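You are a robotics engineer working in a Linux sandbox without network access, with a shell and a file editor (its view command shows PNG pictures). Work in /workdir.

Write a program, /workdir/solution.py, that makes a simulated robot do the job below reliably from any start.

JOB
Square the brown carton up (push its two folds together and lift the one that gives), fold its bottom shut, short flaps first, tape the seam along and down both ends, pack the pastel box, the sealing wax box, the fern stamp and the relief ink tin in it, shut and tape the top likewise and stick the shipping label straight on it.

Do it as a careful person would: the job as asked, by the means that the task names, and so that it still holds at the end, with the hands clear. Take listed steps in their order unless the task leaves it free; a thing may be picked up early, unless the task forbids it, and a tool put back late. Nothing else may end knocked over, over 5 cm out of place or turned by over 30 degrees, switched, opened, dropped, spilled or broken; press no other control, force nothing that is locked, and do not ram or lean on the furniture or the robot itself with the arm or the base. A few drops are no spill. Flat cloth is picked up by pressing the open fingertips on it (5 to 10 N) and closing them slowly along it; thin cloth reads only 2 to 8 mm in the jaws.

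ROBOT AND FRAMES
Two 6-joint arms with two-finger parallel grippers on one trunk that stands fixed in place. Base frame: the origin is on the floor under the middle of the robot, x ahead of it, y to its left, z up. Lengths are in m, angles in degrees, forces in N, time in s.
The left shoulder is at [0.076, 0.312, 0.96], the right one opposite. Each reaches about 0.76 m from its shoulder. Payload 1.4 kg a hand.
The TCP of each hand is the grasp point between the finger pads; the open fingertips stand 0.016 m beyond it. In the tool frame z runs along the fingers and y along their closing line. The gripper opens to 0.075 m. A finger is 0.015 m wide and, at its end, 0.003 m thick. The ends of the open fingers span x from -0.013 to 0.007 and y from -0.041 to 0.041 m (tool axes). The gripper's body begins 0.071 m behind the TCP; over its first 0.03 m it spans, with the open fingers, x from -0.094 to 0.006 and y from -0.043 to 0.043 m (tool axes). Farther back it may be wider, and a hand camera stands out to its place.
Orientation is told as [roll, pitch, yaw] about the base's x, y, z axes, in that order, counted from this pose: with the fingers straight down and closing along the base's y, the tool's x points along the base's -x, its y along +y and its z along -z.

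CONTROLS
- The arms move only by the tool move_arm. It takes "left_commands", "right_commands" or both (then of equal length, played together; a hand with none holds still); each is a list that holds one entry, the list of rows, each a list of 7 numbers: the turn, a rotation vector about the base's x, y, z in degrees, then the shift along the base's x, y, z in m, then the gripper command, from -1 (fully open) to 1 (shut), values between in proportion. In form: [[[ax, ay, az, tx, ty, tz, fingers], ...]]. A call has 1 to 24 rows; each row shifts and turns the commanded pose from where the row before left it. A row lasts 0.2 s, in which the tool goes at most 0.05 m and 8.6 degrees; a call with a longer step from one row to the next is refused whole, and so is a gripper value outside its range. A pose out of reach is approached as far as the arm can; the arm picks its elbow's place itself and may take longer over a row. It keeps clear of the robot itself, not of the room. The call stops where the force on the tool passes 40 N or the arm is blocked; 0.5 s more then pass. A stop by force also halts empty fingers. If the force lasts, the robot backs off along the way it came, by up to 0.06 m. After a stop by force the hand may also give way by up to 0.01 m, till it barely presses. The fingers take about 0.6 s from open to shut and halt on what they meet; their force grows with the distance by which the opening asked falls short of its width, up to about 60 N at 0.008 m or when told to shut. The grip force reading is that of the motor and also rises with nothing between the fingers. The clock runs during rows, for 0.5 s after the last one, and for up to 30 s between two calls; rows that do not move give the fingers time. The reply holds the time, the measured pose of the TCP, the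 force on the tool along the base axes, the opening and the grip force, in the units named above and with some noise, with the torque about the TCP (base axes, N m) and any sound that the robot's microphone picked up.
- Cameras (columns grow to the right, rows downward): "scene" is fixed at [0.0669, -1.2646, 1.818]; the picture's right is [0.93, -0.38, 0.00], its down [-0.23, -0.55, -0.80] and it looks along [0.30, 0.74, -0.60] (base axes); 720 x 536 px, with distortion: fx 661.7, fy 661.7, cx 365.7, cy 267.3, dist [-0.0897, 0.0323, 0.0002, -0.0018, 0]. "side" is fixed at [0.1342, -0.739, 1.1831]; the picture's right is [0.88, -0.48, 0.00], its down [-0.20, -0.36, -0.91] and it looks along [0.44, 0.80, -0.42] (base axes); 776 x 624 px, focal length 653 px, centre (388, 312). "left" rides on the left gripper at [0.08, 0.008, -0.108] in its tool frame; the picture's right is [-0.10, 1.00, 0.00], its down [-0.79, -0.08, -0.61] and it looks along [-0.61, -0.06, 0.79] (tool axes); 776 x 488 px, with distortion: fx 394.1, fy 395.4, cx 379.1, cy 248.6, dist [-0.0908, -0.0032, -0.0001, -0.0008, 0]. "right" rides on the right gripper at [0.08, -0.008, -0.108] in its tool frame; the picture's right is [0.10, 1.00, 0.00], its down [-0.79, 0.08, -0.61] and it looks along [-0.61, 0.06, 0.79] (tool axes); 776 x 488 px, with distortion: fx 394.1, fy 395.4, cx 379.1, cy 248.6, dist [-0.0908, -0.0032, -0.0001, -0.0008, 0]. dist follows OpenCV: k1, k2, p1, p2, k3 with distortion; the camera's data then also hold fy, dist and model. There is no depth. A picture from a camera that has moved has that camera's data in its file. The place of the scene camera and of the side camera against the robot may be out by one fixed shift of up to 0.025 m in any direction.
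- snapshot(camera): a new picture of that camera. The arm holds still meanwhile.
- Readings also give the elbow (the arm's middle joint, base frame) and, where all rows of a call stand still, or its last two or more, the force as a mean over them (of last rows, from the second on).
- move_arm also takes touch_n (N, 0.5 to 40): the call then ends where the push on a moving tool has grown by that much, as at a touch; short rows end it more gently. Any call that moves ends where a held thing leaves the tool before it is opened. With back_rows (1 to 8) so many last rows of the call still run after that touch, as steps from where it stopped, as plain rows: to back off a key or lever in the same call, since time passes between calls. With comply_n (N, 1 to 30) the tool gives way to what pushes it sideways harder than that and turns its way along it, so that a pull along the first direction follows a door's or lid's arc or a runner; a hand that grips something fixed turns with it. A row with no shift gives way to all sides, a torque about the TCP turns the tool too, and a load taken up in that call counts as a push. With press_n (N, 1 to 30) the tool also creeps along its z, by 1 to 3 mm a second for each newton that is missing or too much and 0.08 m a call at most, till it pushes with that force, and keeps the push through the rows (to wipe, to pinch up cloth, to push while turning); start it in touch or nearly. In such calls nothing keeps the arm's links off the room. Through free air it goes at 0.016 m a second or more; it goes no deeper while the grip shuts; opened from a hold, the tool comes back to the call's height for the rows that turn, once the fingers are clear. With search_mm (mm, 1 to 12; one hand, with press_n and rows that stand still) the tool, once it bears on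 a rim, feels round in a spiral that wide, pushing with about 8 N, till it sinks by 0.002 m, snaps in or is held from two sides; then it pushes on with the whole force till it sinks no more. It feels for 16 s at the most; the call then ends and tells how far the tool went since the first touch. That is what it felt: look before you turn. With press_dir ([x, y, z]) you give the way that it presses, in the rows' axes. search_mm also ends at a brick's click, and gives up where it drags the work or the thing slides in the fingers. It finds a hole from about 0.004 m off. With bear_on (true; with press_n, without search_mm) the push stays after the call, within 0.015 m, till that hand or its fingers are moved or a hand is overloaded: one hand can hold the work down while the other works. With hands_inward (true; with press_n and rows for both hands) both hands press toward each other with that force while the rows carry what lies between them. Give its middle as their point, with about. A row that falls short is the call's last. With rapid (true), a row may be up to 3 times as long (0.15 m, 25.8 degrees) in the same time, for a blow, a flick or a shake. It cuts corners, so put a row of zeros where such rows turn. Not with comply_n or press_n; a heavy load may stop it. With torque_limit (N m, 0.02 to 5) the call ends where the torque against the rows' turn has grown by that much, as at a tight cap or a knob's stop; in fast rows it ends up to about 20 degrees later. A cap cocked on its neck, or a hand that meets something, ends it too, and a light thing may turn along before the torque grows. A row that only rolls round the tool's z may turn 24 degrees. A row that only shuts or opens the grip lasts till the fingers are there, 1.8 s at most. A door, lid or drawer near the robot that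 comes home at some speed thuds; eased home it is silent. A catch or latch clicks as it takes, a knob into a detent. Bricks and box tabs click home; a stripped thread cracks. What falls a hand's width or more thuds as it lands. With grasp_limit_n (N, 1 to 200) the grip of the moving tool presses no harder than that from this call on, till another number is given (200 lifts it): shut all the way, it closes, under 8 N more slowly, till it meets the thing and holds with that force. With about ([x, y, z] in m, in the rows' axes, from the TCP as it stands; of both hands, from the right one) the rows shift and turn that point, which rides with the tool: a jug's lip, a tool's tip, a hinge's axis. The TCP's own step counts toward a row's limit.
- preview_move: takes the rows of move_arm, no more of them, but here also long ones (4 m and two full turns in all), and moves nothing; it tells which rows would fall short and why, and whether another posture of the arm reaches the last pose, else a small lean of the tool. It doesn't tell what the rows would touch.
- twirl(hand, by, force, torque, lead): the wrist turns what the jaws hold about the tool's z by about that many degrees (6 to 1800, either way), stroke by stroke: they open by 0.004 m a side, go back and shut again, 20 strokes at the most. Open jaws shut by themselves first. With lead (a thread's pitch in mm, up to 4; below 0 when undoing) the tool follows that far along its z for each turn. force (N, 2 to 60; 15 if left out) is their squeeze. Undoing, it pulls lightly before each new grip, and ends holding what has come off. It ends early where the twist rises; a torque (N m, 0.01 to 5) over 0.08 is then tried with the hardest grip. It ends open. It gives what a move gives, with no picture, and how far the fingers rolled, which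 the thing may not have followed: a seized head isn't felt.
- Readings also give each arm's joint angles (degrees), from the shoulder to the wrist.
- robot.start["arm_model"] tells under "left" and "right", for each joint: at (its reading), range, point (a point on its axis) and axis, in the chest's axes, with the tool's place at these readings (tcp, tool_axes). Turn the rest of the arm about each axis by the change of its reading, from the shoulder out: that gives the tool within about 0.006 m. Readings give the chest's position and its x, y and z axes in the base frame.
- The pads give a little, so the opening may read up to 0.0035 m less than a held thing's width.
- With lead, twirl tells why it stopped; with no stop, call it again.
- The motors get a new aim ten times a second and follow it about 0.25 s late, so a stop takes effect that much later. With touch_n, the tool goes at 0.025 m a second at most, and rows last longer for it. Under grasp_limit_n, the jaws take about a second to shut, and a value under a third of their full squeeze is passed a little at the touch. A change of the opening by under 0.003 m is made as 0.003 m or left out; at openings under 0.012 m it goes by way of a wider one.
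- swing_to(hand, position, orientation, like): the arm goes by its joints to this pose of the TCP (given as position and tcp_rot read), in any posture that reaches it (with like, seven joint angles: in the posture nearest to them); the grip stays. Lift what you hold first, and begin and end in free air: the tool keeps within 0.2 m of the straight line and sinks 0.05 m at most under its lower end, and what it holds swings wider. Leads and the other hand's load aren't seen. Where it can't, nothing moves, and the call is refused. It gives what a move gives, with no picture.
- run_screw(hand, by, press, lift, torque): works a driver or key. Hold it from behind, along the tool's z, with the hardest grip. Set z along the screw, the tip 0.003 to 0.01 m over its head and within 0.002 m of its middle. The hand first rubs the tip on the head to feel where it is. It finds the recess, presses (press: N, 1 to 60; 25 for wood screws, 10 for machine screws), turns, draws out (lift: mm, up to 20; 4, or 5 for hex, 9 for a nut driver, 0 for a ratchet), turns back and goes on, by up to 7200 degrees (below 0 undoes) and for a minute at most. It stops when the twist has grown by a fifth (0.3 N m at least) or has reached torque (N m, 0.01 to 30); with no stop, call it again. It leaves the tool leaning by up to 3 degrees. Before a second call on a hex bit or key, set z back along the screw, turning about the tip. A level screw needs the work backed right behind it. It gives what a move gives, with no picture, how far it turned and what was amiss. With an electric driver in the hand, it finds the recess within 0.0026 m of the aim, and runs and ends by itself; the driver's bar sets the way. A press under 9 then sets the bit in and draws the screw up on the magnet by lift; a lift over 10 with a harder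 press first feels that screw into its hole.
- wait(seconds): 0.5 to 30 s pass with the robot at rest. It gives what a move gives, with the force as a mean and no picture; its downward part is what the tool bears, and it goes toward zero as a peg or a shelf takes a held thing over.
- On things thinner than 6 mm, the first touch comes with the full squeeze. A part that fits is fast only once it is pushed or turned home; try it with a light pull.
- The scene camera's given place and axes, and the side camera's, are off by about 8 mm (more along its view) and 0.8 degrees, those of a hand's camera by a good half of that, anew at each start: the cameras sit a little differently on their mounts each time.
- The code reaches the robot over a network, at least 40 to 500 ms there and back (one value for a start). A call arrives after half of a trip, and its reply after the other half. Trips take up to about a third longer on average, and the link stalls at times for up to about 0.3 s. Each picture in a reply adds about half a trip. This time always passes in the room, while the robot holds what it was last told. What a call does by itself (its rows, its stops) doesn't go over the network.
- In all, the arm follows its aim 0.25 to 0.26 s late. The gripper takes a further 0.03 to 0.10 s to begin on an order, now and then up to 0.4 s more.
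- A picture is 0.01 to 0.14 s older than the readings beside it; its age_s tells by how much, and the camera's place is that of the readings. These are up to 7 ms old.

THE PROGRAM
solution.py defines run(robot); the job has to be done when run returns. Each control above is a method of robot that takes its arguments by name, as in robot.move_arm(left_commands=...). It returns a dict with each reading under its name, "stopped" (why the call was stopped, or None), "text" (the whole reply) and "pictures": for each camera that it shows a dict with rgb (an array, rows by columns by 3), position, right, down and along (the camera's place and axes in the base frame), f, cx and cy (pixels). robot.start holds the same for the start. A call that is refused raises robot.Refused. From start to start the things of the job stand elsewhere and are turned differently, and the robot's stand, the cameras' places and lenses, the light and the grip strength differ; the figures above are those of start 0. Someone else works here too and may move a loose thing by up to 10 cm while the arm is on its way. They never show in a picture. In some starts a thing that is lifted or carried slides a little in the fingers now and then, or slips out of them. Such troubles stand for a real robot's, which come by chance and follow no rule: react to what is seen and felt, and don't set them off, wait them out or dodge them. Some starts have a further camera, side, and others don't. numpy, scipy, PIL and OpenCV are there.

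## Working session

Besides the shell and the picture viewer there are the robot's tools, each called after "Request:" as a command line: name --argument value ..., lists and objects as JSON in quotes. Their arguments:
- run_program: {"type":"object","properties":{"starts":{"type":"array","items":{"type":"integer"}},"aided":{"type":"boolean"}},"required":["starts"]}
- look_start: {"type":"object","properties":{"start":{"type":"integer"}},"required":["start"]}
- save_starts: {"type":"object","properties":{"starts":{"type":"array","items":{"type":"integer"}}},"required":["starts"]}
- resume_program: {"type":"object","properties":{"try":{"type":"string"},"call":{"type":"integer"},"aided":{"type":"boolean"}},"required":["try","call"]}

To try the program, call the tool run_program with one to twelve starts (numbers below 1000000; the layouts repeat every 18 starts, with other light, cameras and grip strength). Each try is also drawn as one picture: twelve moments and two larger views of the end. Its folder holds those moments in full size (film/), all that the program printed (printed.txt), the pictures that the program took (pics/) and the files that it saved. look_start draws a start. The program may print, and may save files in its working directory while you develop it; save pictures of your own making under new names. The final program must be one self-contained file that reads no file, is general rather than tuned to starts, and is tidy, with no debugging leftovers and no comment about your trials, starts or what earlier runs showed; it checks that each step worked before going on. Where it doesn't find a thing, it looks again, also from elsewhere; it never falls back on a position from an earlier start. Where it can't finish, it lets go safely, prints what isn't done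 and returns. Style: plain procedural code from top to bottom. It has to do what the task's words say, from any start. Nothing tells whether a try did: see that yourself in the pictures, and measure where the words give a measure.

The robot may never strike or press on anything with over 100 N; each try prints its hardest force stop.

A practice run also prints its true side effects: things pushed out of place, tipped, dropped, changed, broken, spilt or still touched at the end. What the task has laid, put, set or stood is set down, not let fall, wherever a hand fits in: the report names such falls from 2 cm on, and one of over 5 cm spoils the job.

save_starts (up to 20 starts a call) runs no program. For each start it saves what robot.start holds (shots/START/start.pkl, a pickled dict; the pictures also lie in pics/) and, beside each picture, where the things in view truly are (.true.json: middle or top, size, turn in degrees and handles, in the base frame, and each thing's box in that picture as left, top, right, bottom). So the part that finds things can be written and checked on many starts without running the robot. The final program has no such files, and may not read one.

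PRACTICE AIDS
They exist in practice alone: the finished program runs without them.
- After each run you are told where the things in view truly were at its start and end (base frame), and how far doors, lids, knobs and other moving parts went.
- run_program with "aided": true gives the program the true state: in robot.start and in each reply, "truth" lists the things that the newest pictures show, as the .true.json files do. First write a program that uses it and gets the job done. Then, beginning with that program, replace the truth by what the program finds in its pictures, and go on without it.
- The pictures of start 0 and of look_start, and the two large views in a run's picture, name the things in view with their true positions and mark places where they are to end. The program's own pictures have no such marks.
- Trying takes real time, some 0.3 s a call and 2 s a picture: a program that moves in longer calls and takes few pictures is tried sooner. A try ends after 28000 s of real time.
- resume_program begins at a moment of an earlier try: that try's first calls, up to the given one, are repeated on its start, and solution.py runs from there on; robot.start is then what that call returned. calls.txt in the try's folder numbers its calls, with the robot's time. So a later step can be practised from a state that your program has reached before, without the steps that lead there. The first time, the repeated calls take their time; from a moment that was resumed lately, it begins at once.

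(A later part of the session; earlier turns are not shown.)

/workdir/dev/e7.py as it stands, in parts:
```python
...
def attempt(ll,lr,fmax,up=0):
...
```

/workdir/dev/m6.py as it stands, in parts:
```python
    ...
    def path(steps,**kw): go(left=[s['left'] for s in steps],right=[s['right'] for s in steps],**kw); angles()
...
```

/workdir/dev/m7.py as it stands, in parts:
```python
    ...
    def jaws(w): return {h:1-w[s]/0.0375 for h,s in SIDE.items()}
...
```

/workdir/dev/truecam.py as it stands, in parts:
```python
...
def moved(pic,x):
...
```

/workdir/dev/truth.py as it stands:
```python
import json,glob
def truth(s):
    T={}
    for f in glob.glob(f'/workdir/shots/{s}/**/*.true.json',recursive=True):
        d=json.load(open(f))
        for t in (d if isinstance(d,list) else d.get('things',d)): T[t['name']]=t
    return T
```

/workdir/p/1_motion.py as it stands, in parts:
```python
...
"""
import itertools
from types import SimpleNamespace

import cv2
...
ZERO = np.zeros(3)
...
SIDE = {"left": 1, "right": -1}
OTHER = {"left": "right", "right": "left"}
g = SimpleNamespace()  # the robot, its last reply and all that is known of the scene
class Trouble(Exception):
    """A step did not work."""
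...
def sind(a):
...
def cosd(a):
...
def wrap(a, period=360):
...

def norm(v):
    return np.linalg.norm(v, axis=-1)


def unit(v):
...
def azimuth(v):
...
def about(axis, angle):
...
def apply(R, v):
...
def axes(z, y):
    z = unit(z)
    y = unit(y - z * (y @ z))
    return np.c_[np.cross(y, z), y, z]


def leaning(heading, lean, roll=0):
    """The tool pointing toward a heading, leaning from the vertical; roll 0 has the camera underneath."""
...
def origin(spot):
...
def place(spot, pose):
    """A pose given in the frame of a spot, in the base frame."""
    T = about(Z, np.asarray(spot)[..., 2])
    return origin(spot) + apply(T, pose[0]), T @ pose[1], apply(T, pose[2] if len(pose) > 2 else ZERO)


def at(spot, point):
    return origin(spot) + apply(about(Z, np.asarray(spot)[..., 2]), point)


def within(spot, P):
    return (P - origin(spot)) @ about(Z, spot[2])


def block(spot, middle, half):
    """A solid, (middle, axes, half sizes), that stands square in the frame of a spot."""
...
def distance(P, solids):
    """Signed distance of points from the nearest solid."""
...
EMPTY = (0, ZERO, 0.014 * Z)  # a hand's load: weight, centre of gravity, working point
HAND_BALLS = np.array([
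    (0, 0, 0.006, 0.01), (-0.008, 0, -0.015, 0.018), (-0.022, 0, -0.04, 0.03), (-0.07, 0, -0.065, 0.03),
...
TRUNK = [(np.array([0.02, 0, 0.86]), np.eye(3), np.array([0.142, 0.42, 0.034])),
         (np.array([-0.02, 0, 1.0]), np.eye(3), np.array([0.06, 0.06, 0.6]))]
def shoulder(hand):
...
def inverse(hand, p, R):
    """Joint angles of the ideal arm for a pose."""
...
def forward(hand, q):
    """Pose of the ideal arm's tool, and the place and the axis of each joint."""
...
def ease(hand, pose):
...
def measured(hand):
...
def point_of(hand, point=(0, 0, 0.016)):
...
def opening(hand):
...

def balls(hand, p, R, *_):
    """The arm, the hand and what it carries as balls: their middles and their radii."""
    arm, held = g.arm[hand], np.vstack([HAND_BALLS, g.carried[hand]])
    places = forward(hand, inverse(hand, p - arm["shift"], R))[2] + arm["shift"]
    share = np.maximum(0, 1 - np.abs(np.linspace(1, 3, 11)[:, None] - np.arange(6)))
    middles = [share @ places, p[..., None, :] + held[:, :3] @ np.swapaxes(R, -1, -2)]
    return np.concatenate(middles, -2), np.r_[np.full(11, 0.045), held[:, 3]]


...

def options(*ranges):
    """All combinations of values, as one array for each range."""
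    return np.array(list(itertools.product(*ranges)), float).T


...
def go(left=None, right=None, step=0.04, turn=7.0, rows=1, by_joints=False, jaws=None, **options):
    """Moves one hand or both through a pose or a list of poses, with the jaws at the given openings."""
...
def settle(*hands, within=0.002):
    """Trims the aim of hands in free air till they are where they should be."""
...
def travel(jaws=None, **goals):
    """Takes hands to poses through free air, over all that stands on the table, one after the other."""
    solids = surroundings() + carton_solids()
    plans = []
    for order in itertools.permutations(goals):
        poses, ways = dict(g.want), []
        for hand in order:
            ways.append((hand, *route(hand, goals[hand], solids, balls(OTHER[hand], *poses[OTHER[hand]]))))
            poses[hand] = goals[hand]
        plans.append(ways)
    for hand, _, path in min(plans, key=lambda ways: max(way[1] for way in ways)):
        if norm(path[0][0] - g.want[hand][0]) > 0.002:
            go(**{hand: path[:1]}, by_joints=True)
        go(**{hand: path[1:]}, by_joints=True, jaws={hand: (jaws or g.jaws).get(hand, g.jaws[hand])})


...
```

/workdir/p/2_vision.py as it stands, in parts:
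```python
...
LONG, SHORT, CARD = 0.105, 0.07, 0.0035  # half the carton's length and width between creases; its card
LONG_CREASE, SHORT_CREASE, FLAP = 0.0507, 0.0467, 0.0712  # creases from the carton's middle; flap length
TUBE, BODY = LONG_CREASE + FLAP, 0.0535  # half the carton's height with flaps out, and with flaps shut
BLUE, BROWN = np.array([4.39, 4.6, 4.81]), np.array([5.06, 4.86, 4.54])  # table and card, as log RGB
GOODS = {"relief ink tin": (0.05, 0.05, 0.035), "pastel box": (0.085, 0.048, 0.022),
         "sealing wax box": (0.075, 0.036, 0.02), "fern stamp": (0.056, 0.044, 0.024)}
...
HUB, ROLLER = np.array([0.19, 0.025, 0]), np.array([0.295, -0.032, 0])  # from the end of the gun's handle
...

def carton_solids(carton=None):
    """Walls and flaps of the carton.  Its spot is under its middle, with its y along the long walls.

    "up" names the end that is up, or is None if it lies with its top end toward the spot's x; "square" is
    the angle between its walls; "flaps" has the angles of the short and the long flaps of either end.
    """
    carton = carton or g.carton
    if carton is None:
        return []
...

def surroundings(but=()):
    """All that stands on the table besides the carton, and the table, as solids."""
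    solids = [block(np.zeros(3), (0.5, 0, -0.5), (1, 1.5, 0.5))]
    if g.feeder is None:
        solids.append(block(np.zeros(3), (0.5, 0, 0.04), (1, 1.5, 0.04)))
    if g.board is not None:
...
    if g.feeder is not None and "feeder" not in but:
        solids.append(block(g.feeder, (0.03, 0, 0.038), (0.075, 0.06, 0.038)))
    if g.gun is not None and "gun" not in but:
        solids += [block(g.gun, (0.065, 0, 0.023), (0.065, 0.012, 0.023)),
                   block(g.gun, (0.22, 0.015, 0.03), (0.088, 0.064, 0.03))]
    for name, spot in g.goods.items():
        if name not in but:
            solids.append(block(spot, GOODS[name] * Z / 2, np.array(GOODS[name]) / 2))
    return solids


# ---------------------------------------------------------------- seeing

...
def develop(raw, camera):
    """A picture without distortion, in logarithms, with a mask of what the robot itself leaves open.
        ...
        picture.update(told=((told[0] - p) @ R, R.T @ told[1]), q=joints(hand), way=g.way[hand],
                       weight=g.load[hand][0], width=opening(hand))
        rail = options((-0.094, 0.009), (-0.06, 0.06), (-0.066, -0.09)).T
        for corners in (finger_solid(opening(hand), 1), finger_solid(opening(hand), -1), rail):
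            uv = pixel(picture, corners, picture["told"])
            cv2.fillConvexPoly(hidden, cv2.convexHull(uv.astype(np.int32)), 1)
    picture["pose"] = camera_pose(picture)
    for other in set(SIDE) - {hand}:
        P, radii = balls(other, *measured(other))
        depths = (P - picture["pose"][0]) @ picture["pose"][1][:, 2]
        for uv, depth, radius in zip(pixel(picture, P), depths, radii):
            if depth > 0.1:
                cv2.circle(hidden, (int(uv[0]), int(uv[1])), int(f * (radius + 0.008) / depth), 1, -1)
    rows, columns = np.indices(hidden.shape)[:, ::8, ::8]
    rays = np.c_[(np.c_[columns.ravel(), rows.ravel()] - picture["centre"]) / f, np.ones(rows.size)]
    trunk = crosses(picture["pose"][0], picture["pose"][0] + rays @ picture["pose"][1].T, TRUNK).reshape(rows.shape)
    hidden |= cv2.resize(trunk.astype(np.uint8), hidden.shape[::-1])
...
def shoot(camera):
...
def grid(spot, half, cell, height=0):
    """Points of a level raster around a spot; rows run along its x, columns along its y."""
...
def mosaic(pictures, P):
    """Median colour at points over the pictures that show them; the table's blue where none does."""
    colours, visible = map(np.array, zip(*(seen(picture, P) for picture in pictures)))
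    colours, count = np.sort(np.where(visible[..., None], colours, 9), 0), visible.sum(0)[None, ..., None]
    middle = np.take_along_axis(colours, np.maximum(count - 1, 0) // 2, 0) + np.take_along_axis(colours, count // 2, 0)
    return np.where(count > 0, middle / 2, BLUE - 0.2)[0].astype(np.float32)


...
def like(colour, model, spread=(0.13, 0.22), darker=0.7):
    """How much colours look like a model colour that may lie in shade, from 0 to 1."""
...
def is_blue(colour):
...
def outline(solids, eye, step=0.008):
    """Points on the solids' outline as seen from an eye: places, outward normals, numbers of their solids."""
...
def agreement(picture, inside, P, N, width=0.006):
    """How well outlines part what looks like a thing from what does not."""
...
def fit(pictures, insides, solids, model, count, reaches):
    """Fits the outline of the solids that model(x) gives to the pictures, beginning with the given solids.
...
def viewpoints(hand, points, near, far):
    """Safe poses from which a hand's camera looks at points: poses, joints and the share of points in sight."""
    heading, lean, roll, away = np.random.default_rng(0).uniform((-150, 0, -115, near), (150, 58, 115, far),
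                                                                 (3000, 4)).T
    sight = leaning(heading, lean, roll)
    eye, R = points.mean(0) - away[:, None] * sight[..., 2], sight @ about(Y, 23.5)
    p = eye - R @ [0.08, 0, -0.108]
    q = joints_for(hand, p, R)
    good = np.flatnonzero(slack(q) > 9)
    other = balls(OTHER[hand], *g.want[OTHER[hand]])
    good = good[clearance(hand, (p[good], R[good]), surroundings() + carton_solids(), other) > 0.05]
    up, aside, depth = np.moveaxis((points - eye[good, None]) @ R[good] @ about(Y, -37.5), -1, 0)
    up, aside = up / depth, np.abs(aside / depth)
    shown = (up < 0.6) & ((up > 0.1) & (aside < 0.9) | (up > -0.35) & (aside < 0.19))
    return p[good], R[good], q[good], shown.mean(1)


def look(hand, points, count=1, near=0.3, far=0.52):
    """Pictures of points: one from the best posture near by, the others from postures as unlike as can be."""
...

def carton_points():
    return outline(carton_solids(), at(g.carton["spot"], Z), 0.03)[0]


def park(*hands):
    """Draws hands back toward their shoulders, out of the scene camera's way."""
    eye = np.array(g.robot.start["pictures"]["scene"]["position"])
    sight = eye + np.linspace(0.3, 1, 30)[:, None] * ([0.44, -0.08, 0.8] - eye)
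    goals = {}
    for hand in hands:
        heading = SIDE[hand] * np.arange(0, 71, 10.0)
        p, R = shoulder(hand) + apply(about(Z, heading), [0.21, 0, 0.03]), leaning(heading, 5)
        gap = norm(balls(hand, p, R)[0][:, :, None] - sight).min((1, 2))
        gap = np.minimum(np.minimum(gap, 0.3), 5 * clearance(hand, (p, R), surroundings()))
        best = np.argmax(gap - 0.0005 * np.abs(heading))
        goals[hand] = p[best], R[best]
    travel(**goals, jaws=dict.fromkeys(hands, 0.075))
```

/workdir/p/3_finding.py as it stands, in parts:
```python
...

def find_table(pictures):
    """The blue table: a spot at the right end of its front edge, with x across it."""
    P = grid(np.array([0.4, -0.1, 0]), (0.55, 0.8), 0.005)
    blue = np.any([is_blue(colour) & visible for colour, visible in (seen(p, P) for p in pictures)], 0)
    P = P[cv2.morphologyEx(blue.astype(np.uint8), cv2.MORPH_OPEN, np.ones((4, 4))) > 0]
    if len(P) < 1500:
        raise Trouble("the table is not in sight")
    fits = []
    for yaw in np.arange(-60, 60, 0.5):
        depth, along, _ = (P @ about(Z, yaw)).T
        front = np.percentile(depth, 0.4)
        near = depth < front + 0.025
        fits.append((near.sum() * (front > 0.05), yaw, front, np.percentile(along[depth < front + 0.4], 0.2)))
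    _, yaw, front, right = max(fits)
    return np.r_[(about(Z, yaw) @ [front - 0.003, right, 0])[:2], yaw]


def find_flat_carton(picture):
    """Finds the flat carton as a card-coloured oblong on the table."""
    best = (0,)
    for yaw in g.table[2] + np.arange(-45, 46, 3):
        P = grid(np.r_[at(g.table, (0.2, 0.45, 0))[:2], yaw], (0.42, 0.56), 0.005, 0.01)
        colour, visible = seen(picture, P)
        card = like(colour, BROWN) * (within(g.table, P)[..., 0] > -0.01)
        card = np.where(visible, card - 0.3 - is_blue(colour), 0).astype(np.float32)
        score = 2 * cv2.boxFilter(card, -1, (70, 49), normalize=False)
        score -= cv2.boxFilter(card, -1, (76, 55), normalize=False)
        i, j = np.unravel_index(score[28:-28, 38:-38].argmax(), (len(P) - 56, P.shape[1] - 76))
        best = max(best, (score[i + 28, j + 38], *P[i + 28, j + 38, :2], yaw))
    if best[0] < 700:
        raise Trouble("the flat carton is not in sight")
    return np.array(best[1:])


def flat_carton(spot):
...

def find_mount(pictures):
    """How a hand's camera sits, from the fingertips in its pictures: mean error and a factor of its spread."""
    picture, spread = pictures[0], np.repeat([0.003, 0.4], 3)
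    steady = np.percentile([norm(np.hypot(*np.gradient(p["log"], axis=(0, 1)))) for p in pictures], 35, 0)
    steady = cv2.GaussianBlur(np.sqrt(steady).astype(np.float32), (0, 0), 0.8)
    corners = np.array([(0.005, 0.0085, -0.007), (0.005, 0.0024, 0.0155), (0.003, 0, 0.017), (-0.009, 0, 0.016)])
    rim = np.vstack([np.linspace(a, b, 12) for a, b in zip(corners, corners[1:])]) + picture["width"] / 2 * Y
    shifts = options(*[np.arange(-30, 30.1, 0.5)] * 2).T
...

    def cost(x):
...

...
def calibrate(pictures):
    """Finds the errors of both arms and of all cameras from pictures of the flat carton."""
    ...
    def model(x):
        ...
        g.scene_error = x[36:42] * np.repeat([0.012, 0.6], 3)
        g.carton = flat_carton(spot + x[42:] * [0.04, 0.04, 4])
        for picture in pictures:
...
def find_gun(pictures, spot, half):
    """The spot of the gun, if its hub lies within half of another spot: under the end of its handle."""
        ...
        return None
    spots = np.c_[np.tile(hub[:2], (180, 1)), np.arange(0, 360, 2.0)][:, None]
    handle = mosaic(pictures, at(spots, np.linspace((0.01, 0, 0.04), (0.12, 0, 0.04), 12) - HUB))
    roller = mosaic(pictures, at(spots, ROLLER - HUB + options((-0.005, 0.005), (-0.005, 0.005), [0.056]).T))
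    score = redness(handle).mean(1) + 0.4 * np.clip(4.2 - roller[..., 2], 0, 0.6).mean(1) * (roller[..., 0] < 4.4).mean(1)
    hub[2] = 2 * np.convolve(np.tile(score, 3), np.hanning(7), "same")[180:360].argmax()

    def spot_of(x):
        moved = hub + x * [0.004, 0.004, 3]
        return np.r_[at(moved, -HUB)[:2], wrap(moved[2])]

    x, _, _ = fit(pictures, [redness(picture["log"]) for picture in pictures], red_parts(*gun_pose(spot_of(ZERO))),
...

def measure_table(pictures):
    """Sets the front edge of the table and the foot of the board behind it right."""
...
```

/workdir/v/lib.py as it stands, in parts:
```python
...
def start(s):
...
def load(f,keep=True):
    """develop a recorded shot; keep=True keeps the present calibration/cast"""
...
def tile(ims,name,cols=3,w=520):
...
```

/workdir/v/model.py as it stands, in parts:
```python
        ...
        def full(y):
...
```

```bash
cd /workdir; python3 - <<'E'
s=open('p/1_motion.py').read()
a=s.index('HAND_BALLS ='); b=s.index('TRUNK =')
s=s[:a]+'''FINGER_BALLS = np.array([(0, 0.001, 0.011, 0.006), (-0.004, 0.002, -0.004, 0.009), (-0.012, 0.002, -0.025, 0.016),
                         (-0.035, 0, -0.05, 0.024)])  # x, y from the pad, z, radius
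HAND_BALLS = np.array([
    (-0.07, 0, -0.065, 0.03), (-0.02, 0.02, -0.08, 0.03), (-0.02, -0.02, -0.08, 0.03), (-0.068, 0.02, -0.085, 0.03),
    (-0.068, -0.02, -0.085, 0.03), (-0.044, 0, -0.125, 0.035), (-0.044, 0, -0.166, 0.04),
    (0.03, 0, -0.118, 0.015), (0.085, 0.012, -0.113, 0.022), (0.085, -0.012, -0.113, 0.022)])
'''+s[b:]
a=s.index('def balls'); b=s.index('def options')
s=s[:a]+'''def balls(hand, pose, width=None):
    """The arm, the fingers, the hand and what it carries as balls: their middles and their radii."""
    p, R, shift = pose[0], pose[1], g.arm[hand]["shift"]
    finger = FINGER_BALLS + [0, (g.jaws[hand] if width is None else width) / 2, 0, 0]
    held = np.vstack([finger, finger * [1, -1, 1, 1], HAND_BALLS, g.carried[hand]])
    places = forward(hand, inverse(hand, p - shift, R))[2] + shift
    share = np.maximum(0, 1 - np.abs(np.linspace(1, 3, 11)[:, None] - np.arange(6)))
    middles = [share @ places, p[..., None, :] + held[:, :3] @ np.swapaxes(R, -1, -2)]
    return np.concatenate(middles, -2), np.r_[np.full(11, 0.045), held[:, 3]]


def apart(a, b):
    return (norm(a[0][..., :, None, :] - b[0][..., None, :, :]) - a[1][:, None] - b[1]).min((-1, -2))


def clearance(hand, pose, solids, other=None, touched=(), width=None):
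    """Least gap between an arm and the solids, the trunk, itself and the balls of the other arm.

    The fingers may meet the touched solids, and the rest may come close to them.
    """
    P, r = balls(hand, pose, width)
    gaps = [(distance(P, solids) - r).min(-1),
            np.delete(distance(P, touched) - r, np.s_[11:19], -1).min(-1) + 0.008,
            (distance(P[..., 5:, :], TRUNK) - r[5:]).min(-1) - 0.015,
            apart((P[..., :5, :], r[:5]), (P[..., 19:, :], r[19:])) - 0.015]
    return np.min(gaps + ([] if other is None else [apart((P, r), other)]), 0)


def rate(moments, solids, touched=(), width=None):
    """How well moments, each with a pose for one hand or both, suit the arms: up to 10, under 0 not at all."""
    score = 10
    for moment in moments:
        for hand, pose in moment.items():
            other = balls("right", moment["right"], width) if hand == "left" and "right" in moment else None
            gap = clearance(hand, pose, solids, other, touched, width)
            score = np.minimum(score, np.minimum(ease(hand, pose) - 2, 500 * (gap - 0.002)))
    return score


'''+s[b:]
s=s.replace("balls(OTHER[hand], *poses[OTHER[hand]])","balls(OTHER[hand], poses[OTHER[hand]])")
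s=s.replace('''    T = about(Z, np.asarray(spot)[..., 2])
    return origin(spot) + apply(T, pose[0]), T @ pose[1], apply(T, pose[2] if len(pose) > 2 else ZERO)
''','''    T = about(Z, np.asarray(spot)[..., 2])
    p, R = origin(spot) + apply(T, pose[0]), T @ pose[1]
    shape = np.broadcast_shapes(p.shape[:-1], R.shape[:-2])
    push = apply(T, pose[2] if len(pose) > 2 else ZERO)
    return np.broadcast_to(p, shape + (3,)), np.broadcast_to(R, shape + (3, 3)), push


def raised(pose, height):
    return pose[0] + height * Z, pose[1]
''')
s=s.replace('''def within(''','''def beside(spot, x, y, turn=0):
    """A spot given in the frame of another."""
    return at(spot, vector(x, y, 0)) * [1, 1, 0] + vector(0, 0, np.asarray(spot)[..., 2] + turn)


def within(''')
s=s.replace('''def norm(v)''','''def vector(x, y, z):
    return np.stack(np.broadcast_arrays(x, y, z), -1).astype(float)


def norm(v)''')
s=s.replace('''    z = unit(z)
    y = unit(y - z * (y @ z))
    return np.c_[np.cross(y, z), y, z]''','''    z = unit(z)
    y = unit(y - z * (y * z).sum(-1)[..., None])
    return np.stack([np.cross(y, z), y, z], -1)''')
open('p/1_motion.py','w').write(s)

s=open('p/2_vision.py').read()
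a=s.index('def carton_solids'); b=s.index('def surroundings')
s=s[:a]+'''def carton_level(carton):
    """Height of the carton's middle."""
    return CARD + SHORT * sind(carton["square"]) if carton["lying"] else BODY if carton["foot"] else TUBE


def carton_solids(**changes):
    """Walls and flaps of the carton.  Its spot is under its middle, with y along the long walls.

    It stands on its foot end or lies with that end toward the spot's x.  "square" is the angle between its
    walls and "foot" that of the flaps at the foot end; "flaps" has those of the other end: the near and the
    far long flap, the right and the left short one.
    """
    if g.carton is None:
        return []
    carton = {**g.carton, **changes}
    slant = np.array([cosd(carton["square"]), 0, sind(carton["square"])])
    across, solids = np.cross(slant, Y), []
    walls = (-SHORT * slant, X, -Z), (SHORT * slant, -X, Z), (LONG * X, slant, -across), (-LONG * X, -slant, across)
    sizes = [(LONG, LONG_CREASE)] * 2 + [(SHORT, SHORT_CREASE)] * 2
    for (centre, along, out), (length, crease), flap_angle in zip(walls, sizes, carton["flaps"]):
        centre = centre + CARD / 2 * out
        solids.append((centre, np.c_[along, Y, out], (length, crease, CARD / 2)))
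        for way, angle in ((-Y, flap_angle), (Y, carton["foot"])):
            flap = way * cosd(angle) - out * sind(angle)
            solids.append((centre + crease * way + FLAP / 2 * flap, np.c_[along, flap, np.cross(along, flap)],
                           (length - CARD, FLAP / 2, CARD / 2)))
    middle = at(carton["spot"], carton_level(carton) * Z)
    R = about(Z, carton["spot"][2]) @ (np.c_[-Y, X, Z] if carton["lying"] else np.c_[-Y, -Z, X])
    return [(middle + R @ centre, R @ frame, np.array(half)) for centre, frame, half in solids]


def carton_points(**changes):
    """Points all over the carton."""
    steps = options((-1, -0.33, 0.33, 1), (-1, 1), [0]).T
    return np.vstack([middle + steps * half @ R.T for middle, R, half in carton_solids(**changes)])


'''+s[b:]
a=s.index('def surroundings'); b=s.index('# ---------------------------------------------------------------- seeing')
s=s[:a]+'''TABLE_TOP = [block(ZERO, (0.5, 0, -0.5), (1, 1.5, 0.5))]


def surroundings(but=()):
    """All that stands on the table besides the carton, as solids."""
    solids = [block(ZERO, (0.5, 0, 0.04), (1, 1.5, 0.04))]
    if g.feeder is not None:
        solids = [] if "feeder" in but else [block(g.feeder, (0.03, 0, 0.038), (0.075, 0.06, 0.038))]
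    if g.board is not None:
        tilt = about(Z, g.board[2]) @ about(Y, 30)
        solids.append((origin(g.board) + tilt @ [0.05, 0, 0.15], tilt, np.array([0.05, 1, 0.165])))
    if g.gun is not None and "gun" not in but:
        solids += [block(g.gun, (0.065, 0, 0.023), (0.065, 0.012, 0.023)),
                   block(g.gun, (0.19, 0.025, 0.03), (0.052, 0.052, 0.03)),
                   block(g.gun, (0.27, -0.005, 0.03), (0.038, 0.04, 0.03))]
    for name, spot in g.goods.items():
        if name not in but:
            solids.append(block(spot, GOODS[name] * Z / 2, np.array(GOODS[name]) / 2))
    return solids


def everything():
    return TABLE_TOP + surroundings() + carton_solids()


'''+s[b:]
s=s.replace("balls(other, *measured(other))","balls(other, measured(other))").replace("balls(OTHER[hand], *g.want[OTHER[hand]])","balls(OTHER[hand], g.want[OTHER[hand]])").replace("balls(hand, p, R)[0]","balls(hand, (p, R))[0]")
s=s.replace("surroundings() + carton_solids(), other) > 0.05","everything(), other) > 0.04").replace("5 * clearance(hand, (p, R), surroundings())","8 * clearance(hand, (p, R), everything())")
a=s.index('def carton_points():'); b=s.index('def park'); s=s[:a]+s[b:]
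s=s.replace("middle / 2, BLUE - 0.2)[0].astype(np.float32)","middle / 2, UNSEEN)[0].astype(np.float32)").replace("; the table's blue where none does","")
s=s.replace("GOODS = {","UNSEEN = BLUE - 0.55\nGOODS = {")
s=s.replace("[0.21, 0, 0.03]), leaning(heading, 5)","[0.23, 0, 0.03]), leaning(heading, 10)")
open('p/2_vision.py','w').write(s)
s=open('p/1_motion.py').read().replace("solids = surroundings() + carton_solids()","solids = everything()"); open('p/1_motion.py','w').write(s)

s=open('p/3_finding.py').read()
a=s.index('def find_table'); b=s.index('def find_flat_carton')
s=s[:a]+'''def find_table(pictures):
    """The blue table: a spot on its front edge, with x across it."""
    P = grid(np.array([0.4, -0.1, 0]), (0.55, 0.8), 0.004)
    blue = cv2.morphologyEx(is_blue(mosaic(pictures, P)).astype(np.uint8), cv2.MORPH_OPEN, np.ones((6, 6)))
    P = P[blue > 0]
    if len(P) < 2000:
        raise Trouble("the table is not in sight")
    yaws = np.arange(-60, 60, 0.5)
    fronts = np.percentile(P @ about(Z, yaws)[:, :, 0].T, 0.4, 0) - 0.002
    spots = beside(vector(0, 0, yaws), fronts, (apply(about(Z, -yaws), P.mean(0)))[:, 1])
    inner, outer = (mosaic(pictures, at(spots[:, None], vector(x, np.arange(-0.5, 0.5, 0.01), 0))) for x in (0.012, -0.012))
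    edge = is_blue(inner) & (outer[..., 0] > outer[..., 2] - 0.1)
    return spots[np.convolve(edge.sum(1), np.hanning(7), "same").argmax()]


def find_board(pictures):
    """A spot at the foot of the board that stands behind the carton."""
    P = grid(beside(g.table, 0.41, -0.03), (0.09, 0.12), 0.002)
    colour = mosaic([picture for picture in pictures if picture["hand"]], P)
    white = ((colour.min(-1) > 4.85) & (np.ptp(colour, axis=-1) < 0.25)).mean(1)
    foot = np.convolve(white, np.r_[np.ones(5), -np.ones(5)], "valid").argmax() + 5
    return beside(g.table, within(g.table, P[foot, 0])[0], 0)


'''+s[b:]
a=s.index('def find_flat_carton'); b=s.index('def find_mount')
s=s[:a]+'''def find_flat_carton(pictures):
    """Finds the flat carton as a card-coloured oblong on the table."""
    best = (0,)
    for turn in np.arange(-45, 46, 3):
        P = grid(beside(g.table, 0.2, 0, turn), (0.42, 0.56), 0.005, 0.01)
        colour = mosaic(pictures, P)
        card = like(colour, BROWN) * (within(g.table, P)[..., 0] > -0.01) - 0.3 - is_blue(colour)
        card = (card * (norm(colour - UNSEEN) > 0.001)).astype(np.float32)
        score = 2 * cv2.boxFilter(card, -1, (70, 49), normalize=False)
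        score -= cv2.boxFilter(card, -1, (76, 55), normalize=False)
        i, j = np.unravel_index(score[28:-28, 38:-38].argmax(), (len(P) - 56, P.shape[1] - 76))
        best = max(best, (score[i + 28, j + 38], *P[i + 28, j + 38, :2], g.table[2] + turn))
    if best[0] < 700:
        raise Trouble("the flat carton is not in sight")
    return np.array(best[1:])


'''+s[b:]
s=s.replace('g.carton = flat_carton(spot + x[42:] * [0.04, 0.04, 4])','g.carton["spot"] = spot + x[42:] * [0.04, 0.04, 4]')
s=s[:s.index('def measure_table')]
s=s.replace('''    spots = np.c_[np.tile(hub[:2], (180, 1)), np.arange(0, 360, 2.0)][:, None]
''','''    spots = vector(hub[0], hub[1], spot[2] + np.arange(-70, 71, 2))[:, None]
''').replace('''    hub[2] = 2 * np.convolve(np.tile(score, 3), np.hanning(7), "same")[180:360].argmax()
''','''    hub = spots[np.convolve(score, np.hanning(7), "same").argmax(), 0]
''').replace('''0.4 * np.clip(4.2 - roller[..., 2], 0, 0.6).mean(1) * (roller[..., 0] < 4.4).mean(1)''','''np.clip(4.4 - roller.max(-1), 0, 0.5).mean(1)''')
s=s.replace('''        moved = hub + x * [0.004, 0.004, 3]
        return np.r_[at(moved, -HUB)[:2], wrap(moved[2])]
''','''        return beside(hub + x * [0.004, 0.004, 3], *-HUB[:2])
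''')
s+='''def fit_carton(pictures, reach):
    """Seeks the carton within reach of where it is thought to be; returns its state if that fits the pictures."""
    carton, insides = dict(g.carton), [like(picture["log"], BROWN) for picture in pictures]
    steps = np.linspace(-1, 1, 25)
    moves = options(reach * steps, reach * steps, 250 * reach * steps[::3]).T
    spots, score = carton["spot"] + moves, -0.5 * norm(moves * [1, 1, 0.002]) / reach
    for picture, inside in zip(pictures, insides):
        P, N, _ = outline(carton_solids(), picture["pose"][0], 0.014)
        score = score + agreement(picture, inside, at(spots[:, None], within(carton["spot"], P)),
                                  N @ about(Z, -moves[:, 2]), 0.005 + reach / 25)
    carton["spot"] = spots[score.argmax()]
    flat = carton["square"] < 10

    def state(x):
        return {**carton, "spot": carton["spot"] + x[:3] * [0.01, 0.01, 5],
                "square": carton["square"] + x[3] * (0.3 if flat else 2 if carton["foot"] else 7),
                "flaps": carton["flaps"] + x[4:] * (0.3 if flat else 7)}

    x, in_sight, on_edge = fit(pictures, insides, carton_solids(**carton), lambda x: carton_solids(**state(x)), 8,
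                               (16, 9, 4))
    D.fit = in_sight, on_edge
    return state(x) if on_edge.sum() > max(50, 0.6 * in_sight.sum()) else None


def locate_carton(*hands):
    """Looks at the carton, with the given hands from good postures, and from others if that does not do."""
    pictures = [picture for hand in hands for picture in look(hand, carton_points())]
    pictures += [shoot(camera) for camera in ("left", "right", "scene") if camera not in hands]
    carton = fit_carton(pictures, 0.04) or fit_carton(pictures, 0.12)
    if carton is None and not hands:
        raise Trouble("the carton is not where it was")
    if carton is None:
        pictures = [picture for hand in hands for picture in look(hand, carton_points(), 2, 0.4, 0.6)]
        park(*hands)
        carton = fit_carton(pictures + [shoot("scene")], 0.14)
    if carton is None:
        raise Trouble("the carton is not in sight")
    moved, g.carton = carton["spot"] - g.carton["spot"], carton
    return norm(moved * [1, 1, 0.002])


def seek(finder, hand, spot, reach):
    """Finds a thing near a spot: from where a hand is, else from other postures."""
    found = finder([shoot(hand)], spot, (0.04, 0.04))
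    for count, half in ((2, reach), (4, 2 * reach)):
        if found is None:
            pictures = look(hand, grid(spot, (half, half), half / 3).reshape(-1, 3), count, 0.28, 0.6)
            found = finder(pictures + [shoot("scene")], spot, (half, half))
    if found is None:
        raise Trouble("a thing is not in sight")
    return found


def survey():
    """Calibrates arms and cameras on the flat carton, and finds all the things."""
    pictures = [develop(g.robot.start["pictures"]["scene"], "scene")]
    park("left", "right")
    pictures.append(shoot("scene"))
    g.table = find_table(pictures)
    spot = find_flat_carton(pictures)
    g.carton = {"spot": spot, "lying": True, "square": 2, "foot": 0, "flaps": np.zeros(4)}
    g.table = beside(g.table, 0, within(g.table, origin(spot))[1])
    g.board = beside(g.table, 0.38, 0)
    zones = {"left": (beside(g.table, 0.22, 0.26), (0.22, 0.26)), "right": (beside(g.table, 0.24, -0.28), (0.2, 0.16))}
    for hand, count in (("right", 2), ("left", 4)):
        pictures += look(hand, carton_points(), 6, 0.33, 0.56)
        pictures += look(hand, grid(*zones[hand], 0.04).reshape(-1, 3), count, 0.33, 0.6)
        park(hand)
    pictures.append(shoot("scene"))
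    calibrate(pictures[1:])
    g.table = find_table(pictures[1:])
    g.table = beside(g.table, 0, within(g.table, origin(g.carton["spot"]))[1])
    g.board = find_board(pictures)

    def first(finder, hand, turn=0):
        spot, half = zones[hand]
        found = finder(pictures[1:], spot + turn * Z, np.add(half, 0.06))
        return seek(finder, hand, spot + turn * Z, 0.16) if found is None else found

    g.gun = g.home = first(find_gun, "right", 10)
    g.goods = {name: first(partial(find_top, name), "left") for name in GOODS}
    g.feeder = first(partial(find_top, "label"), "left")
    g.feeder[2] = g.table[2] + wrap(g.feeder[2] - g.table[2], 180)
'''
open('p/3_finding.py','w').write(s)
s=open('p/1_motion.py').read().replace("import itertools\n","import itertools\nfrom functools import partial\n"); open('p/1_motion.py','w').write(s)
E
cat > p/4_goods.py <<'E'


# ---------------------------------------------------------------- handling the goods

def best(choices, score, what, least=0):
    """The row of choices with the best score."""
    if score.max() < least:
        raise Trouble("no way within reach to " + what)
    return choices[score.argmax()]


def grip_pose(name, spot, turn, lean, tilt, packing=False):
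    """The hand on one of the goods: at its middle, or for packing high up and near one end."""
    length, _, height = GOODS[name]
    back = (length / 2 - 0.017) * (packing and name != "relief ink tin")
    tips = height - 0.012 if packing else max(height - 0.017, 0.005)
    R = leaning(0, lean) @ about(X, tilt)
    p = vector(-back, 0, tips + 0.016 * cosd(lean) + 0.007 * sind(lean) + 0.02 * np.abs(sind(tilt)))
    return place(spot + vector(0, 0, turn), (p, R))


def grips(hand, name, spot, packing=False):
    """Ways to grip one of the goods, as rows (turn, lean, tilt), and their scores for a spot or each of a stack."""
    tin = name == "relief ink tin"
    turns = range(0, 360, 15) if tin else np.add.outer((0, 180), [0] if packing else (-16, -8, 0, 8, 16)).ravel()
    if packing:
        turn, lean, tilt = options(turns, (0, 4) if tin else (8, 12) if name == "fern stamp" else (17, 20, 23), [0])
    else:
        turn, lean, tilt = options(np.r_[turns, (90, 270) * (name == "fern stamp")], range(0, 49, 6), range(-18, 19, 6))
    pose = grip_pose(name, spot[..., None, :], turn, lean, tilt, packing)
    score = rate([{hand: pose}, {hand: raised(pose, 0.04)}], surroundings([name]), TABLE_TOP, jaws_for(name))
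    doubt = 0.1 * np.abs(tilt) + 0.02 * lean + 0.1 * np.abs(wrap(turn, 90)) * (not tin)
    return np.c_[turn, lean, tilt], np.where(score > 0, np.maximum(np.minimum(score, 5) - doubt + 3, 0.1), score)


def jaws_for(name):
    return min(GOODS[name][1] + 0.028, 0.075)


def holds(hand, low, high):
    if not low < opening(hand) < high:
        raise Trouble("the hand does not hold what it should")


def pick(hand, name, packing=False):
    """Lifts one of the goods a little; returns the grip."""
    for _ in range(4):
        spot = g.goods[name]
        grip = best(*grips(hand, name, spot, packing), "grip the " + name)
        travel(**{hand: hover(hand, grip_pose(name, spot, *grip, packing), 0.085)}, jaws={hand: jaws_for(name)})
        watch = g.want[hand]
        found = seek(partial(find_top, name), hand, spot, 0.13)
        found[2] = spot[2] + wrap(found[2] - spot[2], 180) * (name != "relief ink tin")
        g.goods[name] = found
        if norm((found - spot) * [1, 1, 0.001]) < 0.015 and g.want[hand] is watch:
            break
    pose = grip_pose(name, g.goods[name], *grip, packing)
    go(**{hand: raised(pose, 0.03)}, step=0.025)
    settle(hand, within=0.003)
    go(**{hand: pose}, step=0.012)
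    go(jaws={hand: 0}, grasp_limit_n=18)
    go(**{hand: raised(pose, 0.035)}, step=0.015)
    holds(hand, GOODS[name][1] - 0.005, GOODS[name][0] + 0.003)
    return grip


def hover(hand, pose, height):
    """A pose over another one, leaning as little as reach demands."""
    out = np.cross(unit((pose[0] - shoulder(hand)) * [1, 1, 0]), Z)
    p, R = raised(pose, height)
    R = about(out, np.arange(0, 40, 3.0)) @ R
    return p, R[np.argmax(np.minimum(ease(hand, (p, R)), 5))]


def let_go(hand, width):
    go(jaws={hand: min(width + 0.014, 0.075)}, rows=3, grasp_limit_n=200)


def free_spots(hand, name, spots):
    """Scores of spots as places to set one of the goods down."""
    corners = at(spots[:, None], options((-0.5, 0, 0.5), (-0.5, 0.5), [0.3]).T * GOODS[name])
    gap = distance(corners, surroundings([name]) + carton_solids()).min(1)
    return np.minimum(400 * (gap - 0.025), 400 * (within(g.table, corners)[..., 0].min(1) - 0.015))


def shift(hand, name):
    """Sets one of the goods down where the left hand can take it: if it is the left hand, out of the way."""
    other = OTHER[hand]
    if g.want[other][0][1] * SIDE[other] < 0.28:
        park(other)
    turn, lean, tilt = pick(hand, name)
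    x, y, yaw = options(np.arange(0.24, 0.62, 0.025), np.arange(0.21, 0.56, 0.03) if hand == "left" else np.arange(-0.2, 0.1, 0.025),
                        (-30, -15, 0, 15, 30))
    spots = vector(x, y, yaw + azimuth(vector(x, y, 0) - shoulder(hand)))
    score = free_spots(hand, name, spots)
    spots, score = spots[score > 0], score[score > 0]
    leans = np.array([[lean]])
    pose = grip_pose(name, spots, 0, lean, tilt)
    score = np.minimum(score, rate([{hand: pose}, {hand: raised(pose, 0.035)}], surroundings([name]), TABLE_TOP, 0.075))
    spots, score = spots[np.argsort(-score)[:150]], np.sort(score)[::-1][:150]
    score = np.minimum(score, grips("left", name, spots, hand == "left")[1].max(1))
    aside = np.abs(wrap(spots[:, 2] - azimuth(origin(spots) - shoulder(hand))))
    spot = best(spots, np.where(score > 0, np.minimum(score, 6) + 6 - 12 * np.abs(spots[:, 1] - 0.3) - 0.02 * aside, -1), "set the " + name + " down")
    pose = grip_pose(name, spot, 0, lean, tilt)
    carry(hand, name, raised(pose, 0.035))
    go(**{hand: raised(pose, -0.001)}, step=0.012)
    let_go(hand, opening(hand))
    g.goods[name] = spot + (90 * Z if turn % 180 == 90 and name == "fern stamp" else 0)
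    go(**{hand: raised(pose, 0.045)}, step=0.025)


def carry(hand, name, pose):
    """Takes one of the goods, which is in the hand, through free air."""
    length, width, height = GOODS[name]
    g.goods.pop(name)
    g.carried[hand] = np.array([(x, 0, 0.012, width / 2) for x in (-length / 3, length / 3)])
    try:
        travel(**{hand: pose})
    finally:
        g.carried[hand] = np.zeros((0, 4))
        g.goods[name] = np.r_[point_of(hand)[:2], 0]


def is_ready(name):
    return g.goods[name][1] > 0.2 and grips("left", name, g.goods[name], True)[1].max() > 1


def clear_goods():
    """Moves the goods out of the carton's way, to where the left hand can take them for packing."""
    for _ in range(12):
        waiting = [name for name in GOODS if not is_ready(name)]
        if not waiting:
            return
        ways = [(min(grips(hand, name, g.goods[name])[1].max(), 1.5 + 4 * (hand == "left")), g.goods[name][1], hand, name)
                for name in waiting for hand in SIDE]
        attempt(shift, *max(ways)[2:])
    raise Trouble("the goods are in the way")
E
cat > v/lay.py <<'E'
exec(open('/workdir/v/lib.py').read())
D=SimpleNamespace()
def layout(s):
    """world as in the truth; table, board and gun from the (uncalibrated) scene picture"""
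    st=start(s); f=f'/tmp/lay{s}.pkl'; t=truth(s)
    if not os.path.exists(f):
        pics=[develop(st['pictures']['scene'],'scene')]; g.table=find_table(pics); fl=find_flat_carton(pics)
        c=t['brown carton']; sp=np.r_[(np.array(c['centre'])+0.07*about(Z,c['yaw'])[:,0])[:2],c['yaw']+90]; off=(sp-fl)*[1,1,0]
        g.table=beside(g.table,0,within(g.table,origin(fl))[1]); pics[0]['hand']='x'; g.board=find_board(pics); gun=find_gun(pics,beside(g.table,0.24,-0.28,10),(0.26,0.22))
        pickle.dump((g.table+off,g.board+off,sp,None if gun is None else gun+off,off),open(f,'wb'))
    g.table,g.board,sp,g.gun,off=pickle.load(open(f,'rb')); g.home=g.gun
    g.carton={"spot":sp,"lying":True,"square":2,"foot":0,"flaps":np.zeros(4)}
    sp=lambda n:np.r_[t[n]['centre'][:2],t[n]['yaw']+90*(t[n]['size'][1]>t[n]['size'][0])]
    g.goods={n:sp(n) for n in GOODS}; g.feeder=sp('shipping label'); g.feeder[2]=wrap(g.feeder[2],180); return off
if __name__=='__main__':
  for s in range(18):
    off=layout(s); print(s,g.table.round(2),'board',within(g.table,origin(g.board))[0].round(2),'gun',None if g.gun is None else g.gun.round(2),end=' ')
    for n in GOODS:
        r=[(sc.max(),G[sc.argmax()]) for G,sc in (grips(h,n,g.goods[n]) for h in SIDE)]; k=0 if r[0][0]>0 else int(r[1][0]>r[0][0])
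        print('|','ok' if is_ready(n) else f"{'LR'[k]}{r[k][0]:.0f} {r[k][1][1]:.0f},{r[k][1][2]:.0f}",end=' ')
    print()
E
python3 v/lay.py
```

```text
0 [ 0.36 -0.13  0.  ] board 0.42 gun [ 0.43 -0.45  7.42] | L8 0,0 | ok | L8 0,0 | ok 
1 [ 0.26 -0.18 -1.  ] board 0.43 gun [ 0.35 -0.5  18.55] | L8 0,0 | L8 0,0 | L8 0,0 | L8 0,0 
2 [ 0.35 -0.29 -0.5 ] board 0.44 gun [ 0.44 -0.57  5.5 ] | R5 48,18 | L8 0,0 | L6 36,-12 | L7 42,0 
3 [ 0.34 -0.32 -3.  ] board 0.44 gun [ 0.42 -0.69 18.99] | R-2 48,-18 | L7 42,-6 | L8 24,0 | L8 24,0 
4 [ 0.22 -0.21 -3.5 ] board 0.4 gun [ 0.27 -0.54 12.11] | L8 0,0 | L8 0,0 | L8 0,0 | L8 0,0 
5 [ 0.26 -0.11  0.  ] board 0.38 gun [ 0.37 -0.48  8.61] | L7 30,0 | L8 0,0 | L8 0,0 | ok 
6 [ 0.26 -0.19 -1.  ] board 0.41 gun [ 0.29 -0.47  6.9 ] | L8 0,0 | L8 0,0 | L7 0,0 | L8 0,0 
7 [ 0.31 -0.2  -0.5 ] board 0.42 gun [ 0.38 -0.53  8.68] | L8 0,0 | L8 0,0 | L7 36,0 | L8 0,0 
8 [ 0.31 -0.15 -0.5 ] board 0.37 gun [ 0.35 -0.48 13.67] | L8 0,0 | ok | L8 0,0 | ok 
9 [ 0.21 -0.24  0.  ] board 0.41 gun [ 0.26 -0.52 13.64] | L8 0,0 | L6 6,6 | L8 0,0 | L8 0,0 
10 [ 0.26 -0.18  0.  ] board 0.42 gun [ 0.31 -0.53 12.74] | L8 0,0 | ok | L8 0,0 | L7 36,0 
11 [ 0.22 -0.18 -1.  ] board 0.4 gun [ 0.29 -0.57  8.86] | L8 0,0 | L8 0,0 | L7 36,0 | L7 36,0 
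12 [ 0.25 -0.22 -0.5 ] board 0.4 gun [ 0.31 -0.57 18.75] | L8 0,0 | L8 0,0 | L8 0,0 | L8 0,0 
13 [  0.24   0.02 -43.5 ] board 0.44 gun None | L7 30,0 | L7 0,-6 | L8 0,0 | L6 36,-12 
14 [ 0.31 -0.13 -1.  ] board 0.42 gun [ 0.36 -0.48 16.32] | L7 30,0 | ok | L8 0,0 | ok 
15 [  0.23  -0.   -51.  ] board 0.47 gun None | L8 0,0 | L8 0,0 | L-1 18,-18 | L8 24,0 
16 [ 0.21 -0.23 -1.  ] board 0.43 gun [ 0.3  -0.55 17.49] | L8 0,0 | L8 0,0 | L8 0,0 | L7 36,0 
17 [  0.16   0.02 -45.  ] board 0.43 gun None | L8 0,0 | L8 0,0 | L7 0,12 | L5 48,-6 
```

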